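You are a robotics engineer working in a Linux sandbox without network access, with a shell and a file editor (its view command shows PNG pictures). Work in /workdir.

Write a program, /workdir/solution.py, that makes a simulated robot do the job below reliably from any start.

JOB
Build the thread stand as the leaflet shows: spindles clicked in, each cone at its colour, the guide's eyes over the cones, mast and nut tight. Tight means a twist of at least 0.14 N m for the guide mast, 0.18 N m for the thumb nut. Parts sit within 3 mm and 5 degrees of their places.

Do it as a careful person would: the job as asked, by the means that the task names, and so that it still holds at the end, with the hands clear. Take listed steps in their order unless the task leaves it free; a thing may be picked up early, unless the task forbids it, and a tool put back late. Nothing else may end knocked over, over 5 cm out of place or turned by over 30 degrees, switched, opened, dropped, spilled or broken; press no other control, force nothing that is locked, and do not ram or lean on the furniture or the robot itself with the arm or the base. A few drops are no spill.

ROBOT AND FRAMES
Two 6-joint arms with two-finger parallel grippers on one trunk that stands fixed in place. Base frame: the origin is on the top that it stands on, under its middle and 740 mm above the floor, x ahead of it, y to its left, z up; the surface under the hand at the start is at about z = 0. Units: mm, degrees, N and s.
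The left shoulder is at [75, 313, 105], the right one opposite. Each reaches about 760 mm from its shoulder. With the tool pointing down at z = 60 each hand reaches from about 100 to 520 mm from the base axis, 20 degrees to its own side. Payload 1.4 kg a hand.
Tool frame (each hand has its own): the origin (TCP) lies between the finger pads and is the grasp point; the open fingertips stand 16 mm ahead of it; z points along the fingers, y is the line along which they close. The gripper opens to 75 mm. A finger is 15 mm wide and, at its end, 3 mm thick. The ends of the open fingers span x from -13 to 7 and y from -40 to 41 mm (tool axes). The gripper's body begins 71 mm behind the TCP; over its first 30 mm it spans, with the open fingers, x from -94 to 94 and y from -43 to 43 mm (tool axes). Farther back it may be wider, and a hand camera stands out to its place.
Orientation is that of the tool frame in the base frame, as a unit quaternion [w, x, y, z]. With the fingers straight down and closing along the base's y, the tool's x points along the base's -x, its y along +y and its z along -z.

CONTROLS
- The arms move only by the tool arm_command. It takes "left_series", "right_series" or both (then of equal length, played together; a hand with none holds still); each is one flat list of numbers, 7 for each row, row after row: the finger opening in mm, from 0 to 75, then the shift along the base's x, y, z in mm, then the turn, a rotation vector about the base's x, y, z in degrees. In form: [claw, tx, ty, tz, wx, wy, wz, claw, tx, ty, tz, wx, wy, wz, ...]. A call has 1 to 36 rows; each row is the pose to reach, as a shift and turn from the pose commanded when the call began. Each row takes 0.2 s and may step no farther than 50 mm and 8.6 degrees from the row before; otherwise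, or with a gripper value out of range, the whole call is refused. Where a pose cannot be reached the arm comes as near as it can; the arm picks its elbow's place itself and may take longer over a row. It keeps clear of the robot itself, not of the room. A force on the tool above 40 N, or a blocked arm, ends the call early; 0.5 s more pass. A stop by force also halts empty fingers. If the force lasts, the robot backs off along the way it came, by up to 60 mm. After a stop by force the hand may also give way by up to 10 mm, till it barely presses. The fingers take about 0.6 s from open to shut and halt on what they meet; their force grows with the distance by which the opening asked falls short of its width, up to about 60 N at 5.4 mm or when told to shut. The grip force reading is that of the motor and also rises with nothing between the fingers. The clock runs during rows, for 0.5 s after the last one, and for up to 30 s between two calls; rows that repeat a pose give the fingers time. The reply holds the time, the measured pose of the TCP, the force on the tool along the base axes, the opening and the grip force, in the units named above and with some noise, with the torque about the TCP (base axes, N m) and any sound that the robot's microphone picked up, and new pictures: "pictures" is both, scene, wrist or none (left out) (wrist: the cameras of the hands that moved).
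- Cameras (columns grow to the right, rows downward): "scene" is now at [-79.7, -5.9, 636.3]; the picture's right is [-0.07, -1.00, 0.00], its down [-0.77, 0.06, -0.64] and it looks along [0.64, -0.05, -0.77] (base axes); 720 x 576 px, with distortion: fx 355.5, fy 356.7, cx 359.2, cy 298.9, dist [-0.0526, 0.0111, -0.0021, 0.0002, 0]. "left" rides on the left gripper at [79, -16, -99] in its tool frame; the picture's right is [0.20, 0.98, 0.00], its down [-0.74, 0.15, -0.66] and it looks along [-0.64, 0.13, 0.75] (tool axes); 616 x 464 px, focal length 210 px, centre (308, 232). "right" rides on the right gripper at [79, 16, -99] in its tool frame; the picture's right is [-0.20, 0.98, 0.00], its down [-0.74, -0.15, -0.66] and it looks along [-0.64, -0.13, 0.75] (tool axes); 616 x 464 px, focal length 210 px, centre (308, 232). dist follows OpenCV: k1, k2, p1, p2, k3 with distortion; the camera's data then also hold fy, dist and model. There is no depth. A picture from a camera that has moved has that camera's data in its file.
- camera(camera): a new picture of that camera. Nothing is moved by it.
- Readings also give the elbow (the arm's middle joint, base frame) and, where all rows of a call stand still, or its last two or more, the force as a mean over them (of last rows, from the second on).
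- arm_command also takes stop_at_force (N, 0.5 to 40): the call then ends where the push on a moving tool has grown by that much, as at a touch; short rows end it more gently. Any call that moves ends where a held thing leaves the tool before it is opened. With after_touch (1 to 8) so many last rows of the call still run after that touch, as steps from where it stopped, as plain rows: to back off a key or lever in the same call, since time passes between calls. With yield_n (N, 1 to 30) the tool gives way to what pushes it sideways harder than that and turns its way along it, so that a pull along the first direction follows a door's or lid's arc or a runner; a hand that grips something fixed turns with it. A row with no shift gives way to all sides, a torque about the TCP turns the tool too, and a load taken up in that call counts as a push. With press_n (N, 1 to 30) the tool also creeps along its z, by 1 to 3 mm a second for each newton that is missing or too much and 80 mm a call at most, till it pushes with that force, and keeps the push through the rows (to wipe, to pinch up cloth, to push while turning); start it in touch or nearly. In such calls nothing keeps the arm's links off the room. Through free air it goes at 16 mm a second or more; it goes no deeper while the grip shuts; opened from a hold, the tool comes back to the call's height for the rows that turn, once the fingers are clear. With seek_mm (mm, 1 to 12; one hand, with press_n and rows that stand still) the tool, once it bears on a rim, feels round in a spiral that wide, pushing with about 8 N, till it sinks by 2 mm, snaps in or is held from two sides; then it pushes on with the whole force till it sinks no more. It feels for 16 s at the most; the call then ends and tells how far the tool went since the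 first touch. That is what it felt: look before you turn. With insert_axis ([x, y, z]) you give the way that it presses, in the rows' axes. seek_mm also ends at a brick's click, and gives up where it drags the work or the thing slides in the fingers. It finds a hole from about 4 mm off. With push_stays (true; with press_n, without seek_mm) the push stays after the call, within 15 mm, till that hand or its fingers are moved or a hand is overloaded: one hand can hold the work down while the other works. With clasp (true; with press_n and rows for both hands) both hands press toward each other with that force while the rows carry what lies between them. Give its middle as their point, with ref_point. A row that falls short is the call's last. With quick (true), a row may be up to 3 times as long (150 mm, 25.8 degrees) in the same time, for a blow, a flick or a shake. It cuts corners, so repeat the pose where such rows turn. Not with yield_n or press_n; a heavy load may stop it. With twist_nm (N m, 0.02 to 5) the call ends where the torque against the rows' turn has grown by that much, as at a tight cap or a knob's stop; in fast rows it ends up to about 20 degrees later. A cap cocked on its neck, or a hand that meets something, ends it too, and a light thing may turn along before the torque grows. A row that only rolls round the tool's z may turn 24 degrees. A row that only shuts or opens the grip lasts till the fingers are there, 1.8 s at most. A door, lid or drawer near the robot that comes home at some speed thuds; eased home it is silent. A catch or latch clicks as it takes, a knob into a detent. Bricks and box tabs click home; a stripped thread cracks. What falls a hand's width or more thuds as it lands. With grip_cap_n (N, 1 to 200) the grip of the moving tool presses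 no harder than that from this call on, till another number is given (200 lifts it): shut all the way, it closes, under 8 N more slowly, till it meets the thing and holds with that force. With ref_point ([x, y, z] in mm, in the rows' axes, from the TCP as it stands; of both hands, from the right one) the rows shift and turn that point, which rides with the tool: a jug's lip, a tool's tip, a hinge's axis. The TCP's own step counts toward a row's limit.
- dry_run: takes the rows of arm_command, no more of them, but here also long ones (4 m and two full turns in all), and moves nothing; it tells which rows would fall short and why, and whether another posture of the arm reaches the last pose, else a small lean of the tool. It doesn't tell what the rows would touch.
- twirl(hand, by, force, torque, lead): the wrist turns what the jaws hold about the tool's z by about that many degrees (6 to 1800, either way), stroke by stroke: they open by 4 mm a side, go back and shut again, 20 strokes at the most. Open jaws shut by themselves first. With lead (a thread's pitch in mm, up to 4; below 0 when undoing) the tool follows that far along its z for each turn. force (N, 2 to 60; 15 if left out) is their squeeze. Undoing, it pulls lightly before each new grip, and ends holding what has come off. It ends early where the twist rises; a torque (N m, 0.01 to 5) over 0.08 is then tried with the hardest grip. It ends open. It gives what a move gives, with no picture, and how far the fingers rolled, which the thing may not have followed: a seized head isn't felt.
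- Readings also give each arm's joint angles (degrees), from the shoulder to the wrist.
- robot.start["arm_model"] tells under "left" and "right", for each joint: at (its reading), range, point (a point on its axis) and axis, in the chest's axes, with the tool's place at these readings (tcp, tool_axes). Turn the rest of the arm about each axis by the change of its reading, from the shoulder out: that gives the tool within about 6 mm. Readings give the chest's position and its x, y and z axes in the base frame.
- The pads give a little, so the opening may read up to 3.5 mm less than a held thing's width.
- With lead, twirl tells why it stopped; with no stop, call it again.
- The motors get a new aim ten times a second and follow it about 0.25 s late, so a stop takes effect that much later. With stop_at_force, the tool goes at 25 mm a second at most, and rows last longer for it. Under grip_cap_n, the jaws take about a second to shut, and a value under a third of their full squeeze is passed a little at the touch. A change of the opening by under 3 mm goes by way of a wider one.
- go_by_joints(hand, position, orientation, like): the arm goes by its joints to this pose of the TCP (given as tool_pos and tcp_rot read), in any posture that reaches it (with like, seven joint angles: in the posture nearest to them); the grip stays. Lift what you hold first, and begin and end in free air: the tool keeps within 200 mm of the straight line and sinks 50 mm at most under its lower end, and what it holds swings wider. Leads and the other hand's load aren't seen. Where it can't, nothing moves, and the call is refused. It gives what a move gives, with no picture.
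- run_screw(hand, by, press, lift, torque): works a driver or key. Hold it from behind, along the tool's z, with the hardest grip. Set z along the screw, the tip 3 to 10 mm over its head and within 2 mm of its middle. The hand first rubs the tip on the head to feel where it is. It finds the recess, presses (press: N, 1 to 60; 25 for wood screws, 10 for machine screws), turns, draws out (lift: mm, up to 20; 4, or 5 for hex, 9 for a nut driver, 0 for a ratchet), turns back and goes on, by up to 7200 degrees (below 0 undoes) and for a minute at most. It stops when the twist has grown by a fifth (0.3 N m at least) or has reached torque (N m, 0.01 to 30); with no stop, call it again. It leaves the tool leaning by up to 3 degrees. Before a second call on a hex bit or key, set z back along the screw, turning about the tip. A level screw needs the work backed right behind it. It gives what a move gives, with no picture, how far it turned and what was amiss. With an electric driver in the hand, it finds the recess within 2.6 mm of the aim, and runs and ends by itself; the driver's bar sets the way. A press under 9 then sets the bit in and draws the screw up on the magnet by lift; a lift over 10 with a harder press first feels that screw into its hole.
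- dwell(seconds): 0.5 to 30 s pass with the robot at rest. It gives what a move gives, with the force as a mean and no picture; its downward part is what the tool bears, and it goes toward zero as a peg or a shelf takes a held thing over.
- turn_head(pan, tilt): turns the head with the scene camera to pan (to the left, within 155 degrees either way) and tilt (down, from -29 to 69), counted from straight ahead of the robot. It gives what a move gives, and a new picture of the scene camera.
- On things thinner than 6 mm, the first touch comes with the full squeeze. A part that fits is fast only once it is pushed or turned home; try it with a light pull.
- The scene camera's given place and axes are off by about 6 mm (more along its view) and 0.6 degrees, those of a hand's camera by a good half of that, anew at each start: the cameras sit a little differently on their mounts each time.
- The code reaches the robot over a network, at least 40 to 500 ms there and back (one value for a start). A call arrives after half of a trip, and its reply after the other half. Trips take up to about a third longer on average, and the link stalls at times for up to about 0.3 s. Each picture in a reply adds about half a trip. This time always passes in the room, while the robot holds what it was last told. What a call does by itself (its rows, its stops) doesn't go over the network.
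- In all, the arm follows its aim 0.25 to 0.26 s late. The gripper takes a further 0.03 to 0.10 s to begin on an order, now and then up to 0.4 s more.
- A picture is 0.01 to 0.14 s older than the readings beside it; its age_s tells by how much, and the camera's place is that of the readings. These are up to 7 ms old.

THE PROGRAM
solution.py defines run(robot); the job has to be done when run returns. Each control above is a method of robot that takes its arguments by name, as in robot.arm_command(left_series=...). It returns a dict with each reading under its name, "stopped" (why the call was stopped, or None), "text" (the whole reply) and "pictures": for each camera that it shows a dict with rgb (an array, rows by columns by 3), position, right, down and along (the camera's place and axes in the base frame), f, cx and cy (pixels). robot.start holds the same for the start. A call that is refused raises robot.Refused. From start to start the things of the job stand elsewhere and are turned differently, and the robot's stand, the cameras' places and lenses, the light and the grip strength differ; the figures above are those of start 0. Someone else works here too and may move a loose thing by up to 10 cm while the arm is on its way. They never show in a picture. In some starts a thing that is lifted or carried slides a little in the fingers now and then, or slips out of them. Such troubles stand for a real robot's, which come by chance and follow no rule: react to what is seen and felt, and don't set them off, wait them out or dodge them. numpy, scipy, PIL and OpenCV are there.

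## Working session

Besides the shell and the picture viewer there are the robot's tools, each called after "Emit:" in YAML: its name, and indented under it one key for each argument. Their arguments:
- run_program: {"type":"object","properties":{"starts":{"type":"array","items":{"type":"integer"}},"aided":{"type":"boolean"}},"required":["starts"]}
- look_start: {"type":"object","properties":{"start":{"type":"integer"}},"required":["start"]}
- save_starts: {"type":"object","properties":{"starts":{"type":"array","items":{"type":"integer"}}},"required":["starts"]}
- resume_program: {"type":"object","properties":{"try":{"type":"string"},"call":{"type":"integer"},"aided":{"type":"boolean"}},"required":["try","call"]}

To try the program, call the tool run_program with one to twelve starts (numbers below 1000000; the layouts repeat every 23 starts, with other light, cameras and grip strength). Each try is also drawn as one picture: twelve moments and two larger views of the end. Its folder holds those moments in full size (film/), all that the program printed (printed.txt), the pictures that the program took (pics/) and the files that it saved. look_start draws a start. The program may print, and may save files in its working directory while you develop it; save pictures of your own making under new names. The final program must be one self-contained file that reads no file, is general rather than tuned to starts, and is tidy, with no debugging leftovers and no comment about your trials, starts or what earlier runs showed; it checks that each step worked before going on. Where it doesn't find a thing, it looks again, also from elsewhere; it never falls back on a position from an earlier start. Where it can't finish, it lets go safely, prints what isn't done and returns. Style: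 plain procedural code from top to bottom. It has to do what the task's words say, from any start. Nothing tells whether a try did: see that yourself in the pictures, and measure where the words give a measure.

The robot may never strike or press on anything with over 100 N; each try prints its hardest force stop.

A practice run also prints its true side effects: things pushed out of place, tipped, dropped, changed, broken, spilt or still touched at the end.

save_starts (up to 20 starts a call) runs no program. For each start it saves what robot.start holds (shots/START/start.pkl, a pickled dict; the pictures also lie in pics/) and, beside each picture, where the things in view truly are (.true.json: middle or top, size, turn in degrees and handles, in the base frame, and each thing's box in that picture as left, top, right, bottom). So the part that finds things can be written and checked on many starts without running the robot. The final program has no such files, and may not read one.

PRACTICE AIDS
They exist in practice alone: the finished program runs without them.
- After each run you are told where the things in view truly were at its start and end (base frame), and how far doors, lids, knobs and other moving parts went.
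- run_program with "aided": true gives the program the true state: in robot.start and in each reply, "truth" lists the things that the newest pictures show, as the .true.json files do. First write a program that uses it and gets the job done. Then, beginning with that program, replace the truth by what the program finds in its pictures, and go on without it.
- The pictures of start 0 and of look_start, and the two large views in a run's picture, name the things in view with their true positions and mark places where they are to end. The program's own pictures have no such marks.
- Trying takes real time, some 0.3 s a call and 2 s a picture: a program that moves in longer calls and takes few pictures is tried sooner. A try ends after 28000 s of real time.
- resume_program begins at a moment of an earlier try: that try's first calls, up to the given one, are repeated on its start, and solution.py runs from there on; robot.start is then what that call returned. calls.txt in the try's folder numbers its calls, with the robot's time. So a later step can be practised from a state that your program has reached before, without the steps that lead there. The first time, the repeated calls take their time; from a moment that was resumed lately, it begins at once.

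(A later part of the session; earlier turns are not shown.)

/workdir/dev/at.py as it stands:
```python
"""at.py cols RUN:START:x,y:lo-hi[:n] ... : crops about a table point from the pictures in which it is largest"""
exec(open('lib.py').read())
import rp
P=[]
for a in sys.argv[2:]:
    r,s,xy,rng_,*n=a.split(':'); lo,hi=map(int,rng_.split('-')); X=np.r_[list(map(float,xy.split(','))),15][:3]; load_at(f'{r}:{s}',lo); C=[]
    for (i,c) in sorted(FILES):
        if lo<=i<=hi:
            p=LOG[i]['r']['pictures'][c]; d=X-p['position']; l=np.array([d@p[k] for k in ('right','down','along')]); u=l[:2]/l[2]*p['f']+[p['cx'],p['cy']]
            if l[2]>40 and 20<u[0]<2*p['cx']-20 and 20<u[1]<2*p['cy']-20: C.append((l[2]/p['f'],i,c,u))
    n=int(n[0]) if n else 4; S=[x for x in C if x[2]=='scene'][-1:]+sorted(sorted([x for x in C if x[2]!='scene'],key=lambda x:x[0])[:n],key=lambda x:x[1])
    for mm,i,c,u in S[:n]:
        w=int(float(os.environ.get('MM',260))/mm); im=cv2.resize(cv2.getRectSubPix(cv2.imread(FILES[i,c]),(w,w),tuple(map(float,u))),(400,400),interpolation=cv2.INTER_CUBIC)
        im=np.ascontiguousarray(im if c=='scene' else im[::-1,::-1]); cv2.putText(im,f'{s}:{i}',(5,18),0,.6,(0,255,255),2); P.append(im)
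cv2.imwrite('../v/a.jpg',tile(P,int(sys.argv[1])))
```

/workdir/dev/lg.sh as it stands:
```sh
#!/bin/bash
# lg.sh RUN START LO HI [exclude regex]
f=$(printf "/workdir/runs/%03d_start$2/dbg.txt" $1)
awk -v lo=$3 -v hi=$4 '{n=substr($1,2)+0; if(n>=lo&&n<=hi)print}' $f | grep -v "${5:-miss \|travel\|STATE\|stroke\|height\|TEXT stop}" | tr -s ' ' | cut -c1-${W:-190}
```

View /workdir/v/b.jpg

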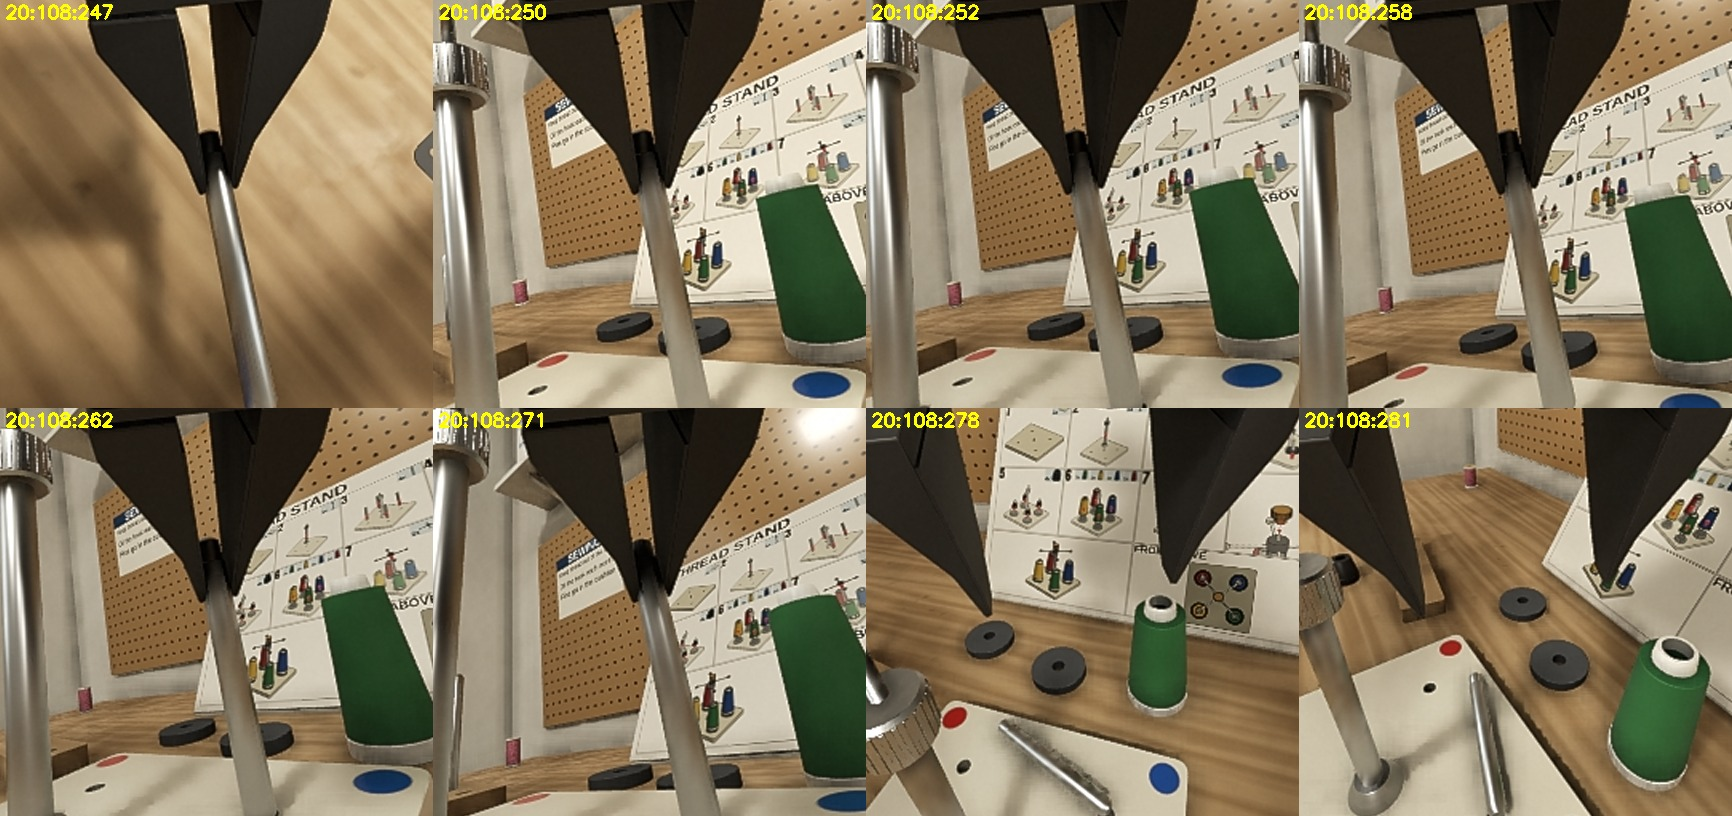

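View /workdir/v/a.jpg

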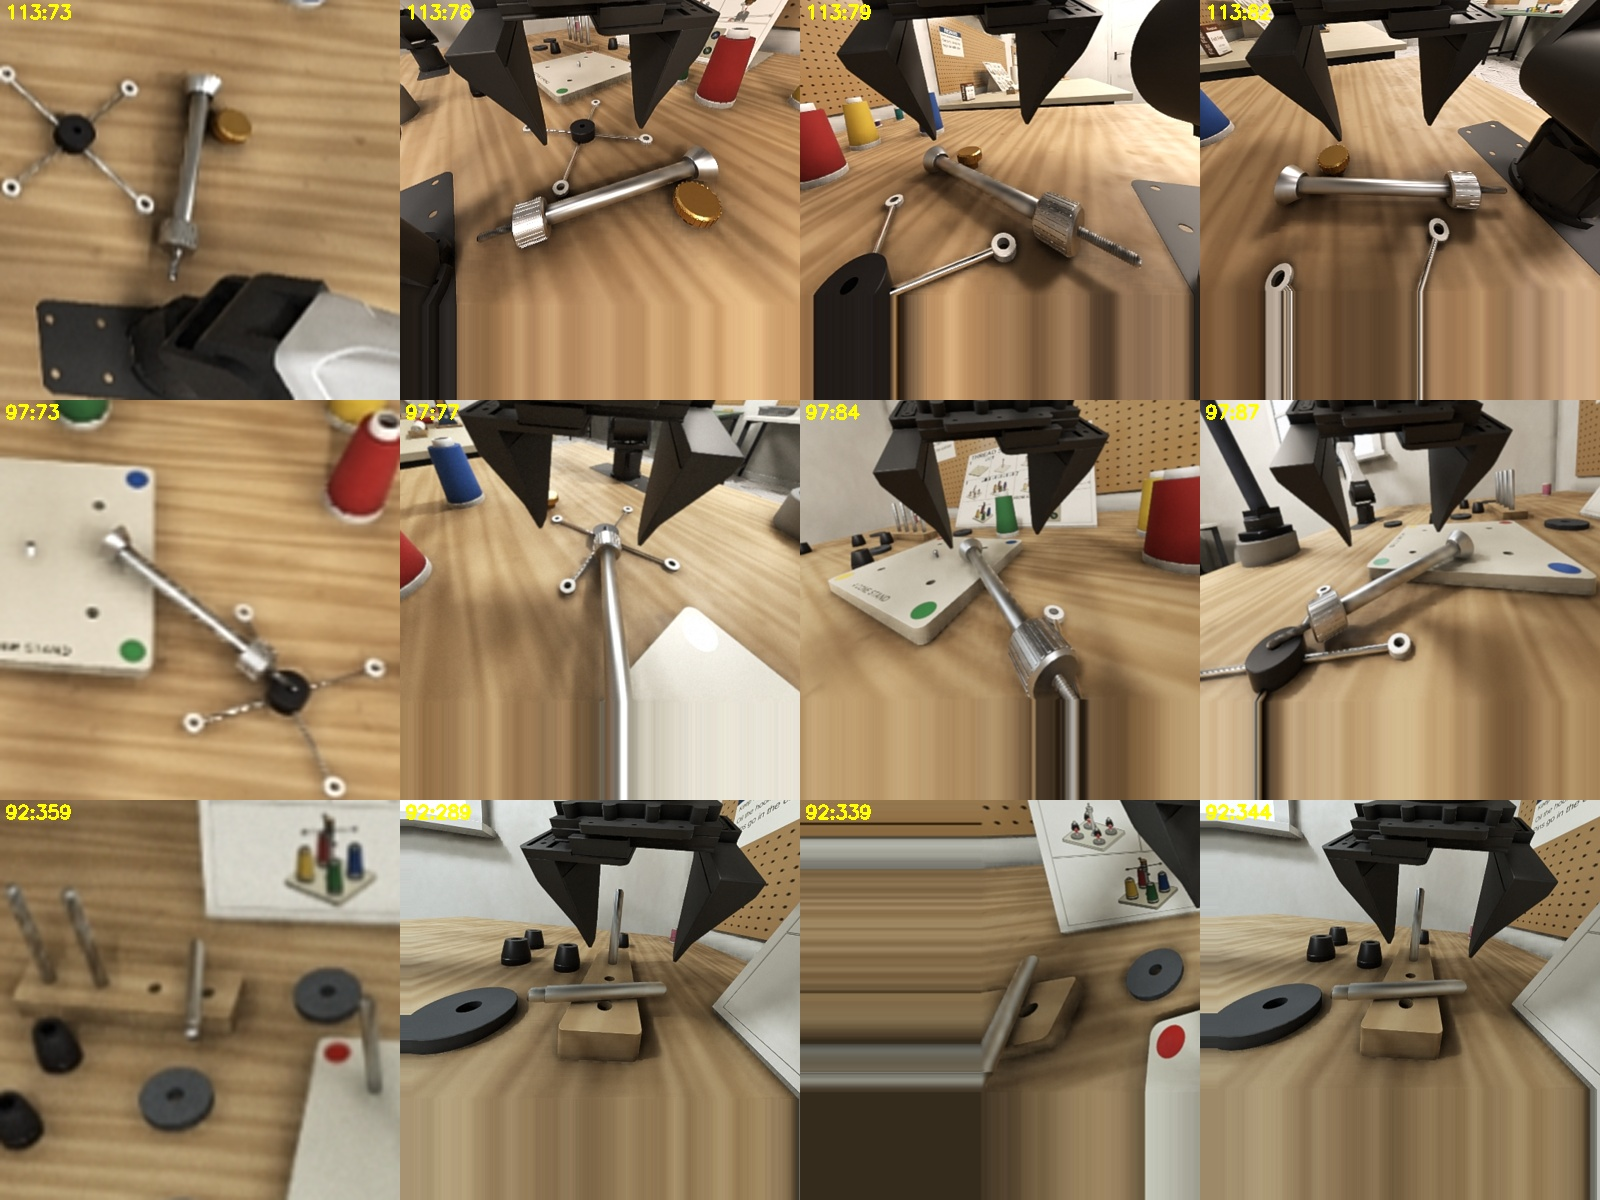

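```bash
cd /workdir/dev; export OMP_NUM_THREADS=1 OPENBLAS_NUM_THREADS=1; grep SLIDE ../runs/020_*/dbg.txt; MM=240 python3 at.py 4 20:93:676,547:295-398 20:95:505,55:238-282 20:101:431,208:416-533 20:104:446,235,30:691-889; for x in "93 294 398" "95 237 282" "101 415 533" "104 690 889" "92 627 880"; do W=140 ./lg.sh 20 $x | grep "find.*True\|PLAN\|TROU\|find.*False (0\.[6-9]" | head -12; echo; done; grep -h PLAN ../runs/018_*/dbg.txt ../runs/020_*/dbg.txt | awk '{k=$3; t=($4=="left"||$4=="right")?$6:$7; c[k" "int(t)]++} END {for (x in c) print x, c[x]}' | sort -k1,1 -k2,2n | awk '{if ($1!=p) printf "\n%s: ", $1; p=$1; printf "%s:%s ", $2,$3}'
```

```text
../runs/020_start101/dbg.txt:[346]   SLIDE spindle 2 17.50 1.41 1.17
../runs/020_start101/dbg.txt:[779]   SLIDE adapter 2 7.50 1.69 1.55
../runs/020_start104/dbg.txt:[379]   SLIDE spindle 0 27.50 1.60 1.23
../runs/020_start108/dbg.txt:[252]   SLIDE spindle 0 20.00 1.59 1.40
../runs/020_start92/dbg.txt:[988]   SLIDE red 22.50 1.25 0.18
[295] TROUBLE practice drop
[304] find spindle 2 scene False (0.64, 0.3, 565, 132, 90, -94) (0.6, 0.28, 329, 164, 90, 0) (0.55, 0.29, 241, 36, 90, -91) (0.54, 0.26, 392
[310] find spindle 2 scene False (0.63, 0.31, 565, 132, 90, -93) (0.6, 0.27, 332, 164, 90, 0) (0.55, 0.27, 356, 164, 90, 0) (0.52, 0.28, 475
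[312] find spindle 2 scene False (0.63, 0.31, 565, 132, 90, -93) (0.57, 0.26, 395, 164, 90, 0) (0.56, 0.27, 356, 164, 90, 0) (0.56, 0.26, 32
[314] find spindle 2 scene False (0.62, 0.3, 565, 132, 90, -93) (0.59, 0.29, 332, 164, 90, 0) (0.58, 0.28, 476, 91, 90, 87) (0.58, 0.28, 331
[318] find spindle 2 scene False (0.61, 0.31, 565, 132, 90, -93) (0.57, 0.26, 395, 164, 90, 0) (0.56, 0.32, 475, 106, 90, 101) (0.56, 0.27, 
[321] find spindle 2 left False (0.64, 0.38, 651, 559, 90, -27) (0.64, 0.37, 656, 554, 90, 150) (0.63, 0.4, 662, 557, 90, 161) (0.53, 0.34, 
[324] find spindle 2 left False (0.65, 0.3, 130, 303, 90, -90) (0.58, 0.3, 105, 423, 90, -50) (0.55, 0.28, 129, 304, 90, 90) (0.52, 0.26, 12
[348] find spindle 2 right False (0.66, 0.4, 308, -62, 90, 0) (0.64, 0.32, 126, -296, 90, 90) (0.57, 0.38, 307, -60, 90, 178) (0.55, 0.33, 1
[359] find spindle 2 left True (0.87, 0.52, 678, 544, 90, -26) (0.75, 0.49, 696, 535, 90, -22) (0.74, 0.46, 656, 548, 90, 150) (0.66, 0.44, 
[370] find spindle 2 left True (0.95, 0.55, 681, 544, 90, -29) (0.95, 0.54, 675, 538, 90, -29) (0.94, 0.55, 667, 553, 90, 151) (0.94, 0.54, 
[370] PLAN spindle 1 left 0.52 40.00 [547.21 286.28 9.12] [-56. 56. -11.]

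[238] TROUBLE practice drop
[247] find spindle 1 scene True (1.04, 0.6, 536, 154, 90, 14) (0.99, 0.59, 530, 153, 90, -167) (0.97, 0.56, 554, 159, 90, -166) (0.89, 0.53,
[258] find spindle 1 left True (0.81, 0.46, 481, 87, 90, -90) (0.8, 0.44, 485, 51, 90, -133) (0.79, 0.46, 481, 111, 90, -90) (0.78, 0.4, 619
[258] PLAN spindle 2 left 2.17 20.00 [495.18 345.52 9.03] [ 56. -56. -11.]

[416] TROUBLE practice drop
[425] find pad 2 scene True (1.09, 0.66, 441, 212, 0, -164)
[438] find pad 2 scene True (0.98, 0.55, 441, 212, 0, -169)
[450] find pad 2 scene False (0.9, 0.45, 441, 212, 0, -162)
[452] find pad 2 scene False (0.87, 0.45, 444, 212, 0, 171)
[454] find pad 2 scene False (0.82, 0.39, 441, 212, 0, -172)
[456] find pad 2 scene False (0.86, 0.42, 441, 212, 0, -144)
[506] PLAN pad 0 left 2.77 40.00 [135.64 -2.78 0.02] [56. 56. 0.]

[691] TROUBLE practice drop
[710] find adapter 1 scene True (1.07, 0.67, 468, 236, 99, 46) (1.0, 0.61, 465, 233, 99, -102) (0.87, 0.5, 462, 239, 99, 158) (0.77, 0.44, 4
[710] find spindle 1 scene False (0.67, 0.34, 284, 106, 90, -1) (0.65, 0.35, 703, 744, 90, 43) (0.64, 0.31, 314, 106, 90, 0) (0.62, 0.35, 53
[712] find spindle 1 scene False (0.65, 0.35, 359, 106, 90, -1) (0.64, 0.35, 281, 107, 90, -1) (0.63, 0.31, 320, 107, 90, 0) (0.61, 0.33, 28
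[714] find spindle 1 scene False (0.68, 0.32, 509, 292, 90, 27) (0.66, 0.32, 353, 106, 90, -1) (0.61, 0.33, 193, -27, 90, -91) (0.59, 0.3, 3
[716] find spindle 1 scene True (0.72, 0.34, 284, 106, 90, 0) (0.64, 0.31, 347, 106, 90, -1) (0.62, 0.29, 326, 106, 90, -1) (0.6, 0.29, 268,
[741] find adapter 1 scene True (0.96, 0.55, 468, 236, 99, 48) (0.96, 0.53, 465, 233, 99, -102) (0.8, 0.37, 462, 239, 99, 162) (0.64, 0.34, 
[741] find spindle 1 scene False (0.66, 0.32, 674, -617, 90, -40) (0.55, 0.3, 531, -134, 90, 91) (0.54, 0.31, 284, 106, 90, -1) (0.53, 0.31,
[745] find spindle 1 scene True (0.7, 0.37, 669, -614, 90, 142) (0.59, 0.38, 494, 286, 90, 28) (0.58, 0.42, 524, 304, 90, 29) (0.57, 0.31, 5
[776] find adapter 1 scene False (0.84, 0.41, 468, 236, 99, 48) (0.84, 0.39, 465, 233, 99, -103) (0.71, 0.29, 462, 239, 99, 163) (0.6, 0.27,
[776] find spindle 1 scene False (0.67, 0.26, 496, 282, 90, -153) (0.64, 0.27, 496, 279, 90, 32) (0.63, 0.37, 266, 107, 90, -1) (0.62, 0.38,
[778] find adapter 1 scene False (0.85, 0.46, 468, 236, 99, 42) (0.82, 0.4, 465, 233, 99, -102) (0.71, 0.3, 462, 239, 99, 162) (0.58, 0.22, 

[628] TROUBLE practice drop
[646] find adapter 1 scene True (1.21, 0.77, 447, 203, 99, -45) (0.91, 0.64, 447, 206, 99, 140) (0.85, 0.58, 450, 212, 99, 76) (0.7, 0.47, 4
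[650] find spindle 1 scene True (0.78, 0.4, 280, -670, 90, -180) (0.77, 0.41, 272, -670, 90, 0) (0.74, 0.37, 245, -670, 90, 0) (0.72, 0.37, 
[662] find adapter 1 left False (0.86, 0.46, 447, 212, 99, -42) (0.84, 0.44, 447, 206, 99, -45) (0.84, 0.44, 447, 206, 99, -45) (0.57, 0.36,
[673] find spindle 1 right False (0.7, 0.35, 247, -667, 90, -180) (0.7, 0.34, 251, -670, 90, 0) (0.7, 0.34, 244, -670, 90, -180) (0.69, 0.34
[676] find adapter 1 scene True (1.16, 0.68, 447, 203, 99, -45) (0.88, 0.55, 444, 206, 99, 79) (0.83, 0.53, 447, 209, 99, 144) (0.64, 0.38, 
[676] find spindle 1 scene True (0.68, 0.42, 609, -684, 90, -47) (0.56, 0.2, 317, -668, 90, 0) (0.53, 0.39, 256, 102, 90, -90) (0.47, 0.25, 
[685] find adapter 1 left False (0.84, 0.44, 447, 206, 99, -44) (0.84, 0.44, 447, 206, 99, -44) (0.8, 0.45, 447, 203, 99, -44) (0.57, 0.35, 
[696] find spindle 1 right False (0.62, 0.31, 563, -670, 90, 0) (0.61, 0.3, 574, -670, 90, -180) (0.6, 0.31, 533, -670, 90, 0) (0.59, 0.29, 
[699] find adapter 1 scene True (1.06, 0.59, 447, 203, 99, -43) (0.79, 0.45, 444, 206, 99, 79) (0.71, 0.41, 447, 209, 99, 145) (0.59, 0.28, 
[699] find spindle 1 scene False (0.71, 0.34, 624, -687, 90, -46) (0.61, 0.3, 608, -686, 90, -45) (0.5, 0.22, 317, -668, 90, 0) (0.47, 0.21,
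[703] find spindle 1 scene False (0.65, 0.37, 248, -670, 90, 0) (0.63, 0.37, 212, -670, 90, 0) (0.63, 0.31, 280, -670, 90, 180) (0.63, 0.3, 


adapter: -55:1 -30:3 -10:1 10:8 20:7 30:1 40:61 50:1 60:1 105:1 120:1 
blue: -100:1 -55:1 50:18 60:2 65:1 80:1 
green: -65:1 30:1 40:13 50:3 85:1 
guide: 30:8 40:18 
mast: 40:12 50:16 60:2 70:1 80:2 85:1 90:1 
nut: -110:1 -30:1 0:1 20:1 30:1 40:17 50:1 60:1 65:1 105:1 110:1 
pad: -30:2 0:2 10:9 20:4 30:2 40:61 50:1 
red: -75:1 20:1 30:5 50:8 60:5 65:1 70:4 135:1 
spindle: -80:1 -75:1 -70:2 -50:1 20:16 40:28 50:39 60:2 65:4 70:5 75:3 90:1 100:1 115:1 120:1 125:2 
yellow: -90:1 40:1 50:16 60:2 65:2 70:1 125:1 
```

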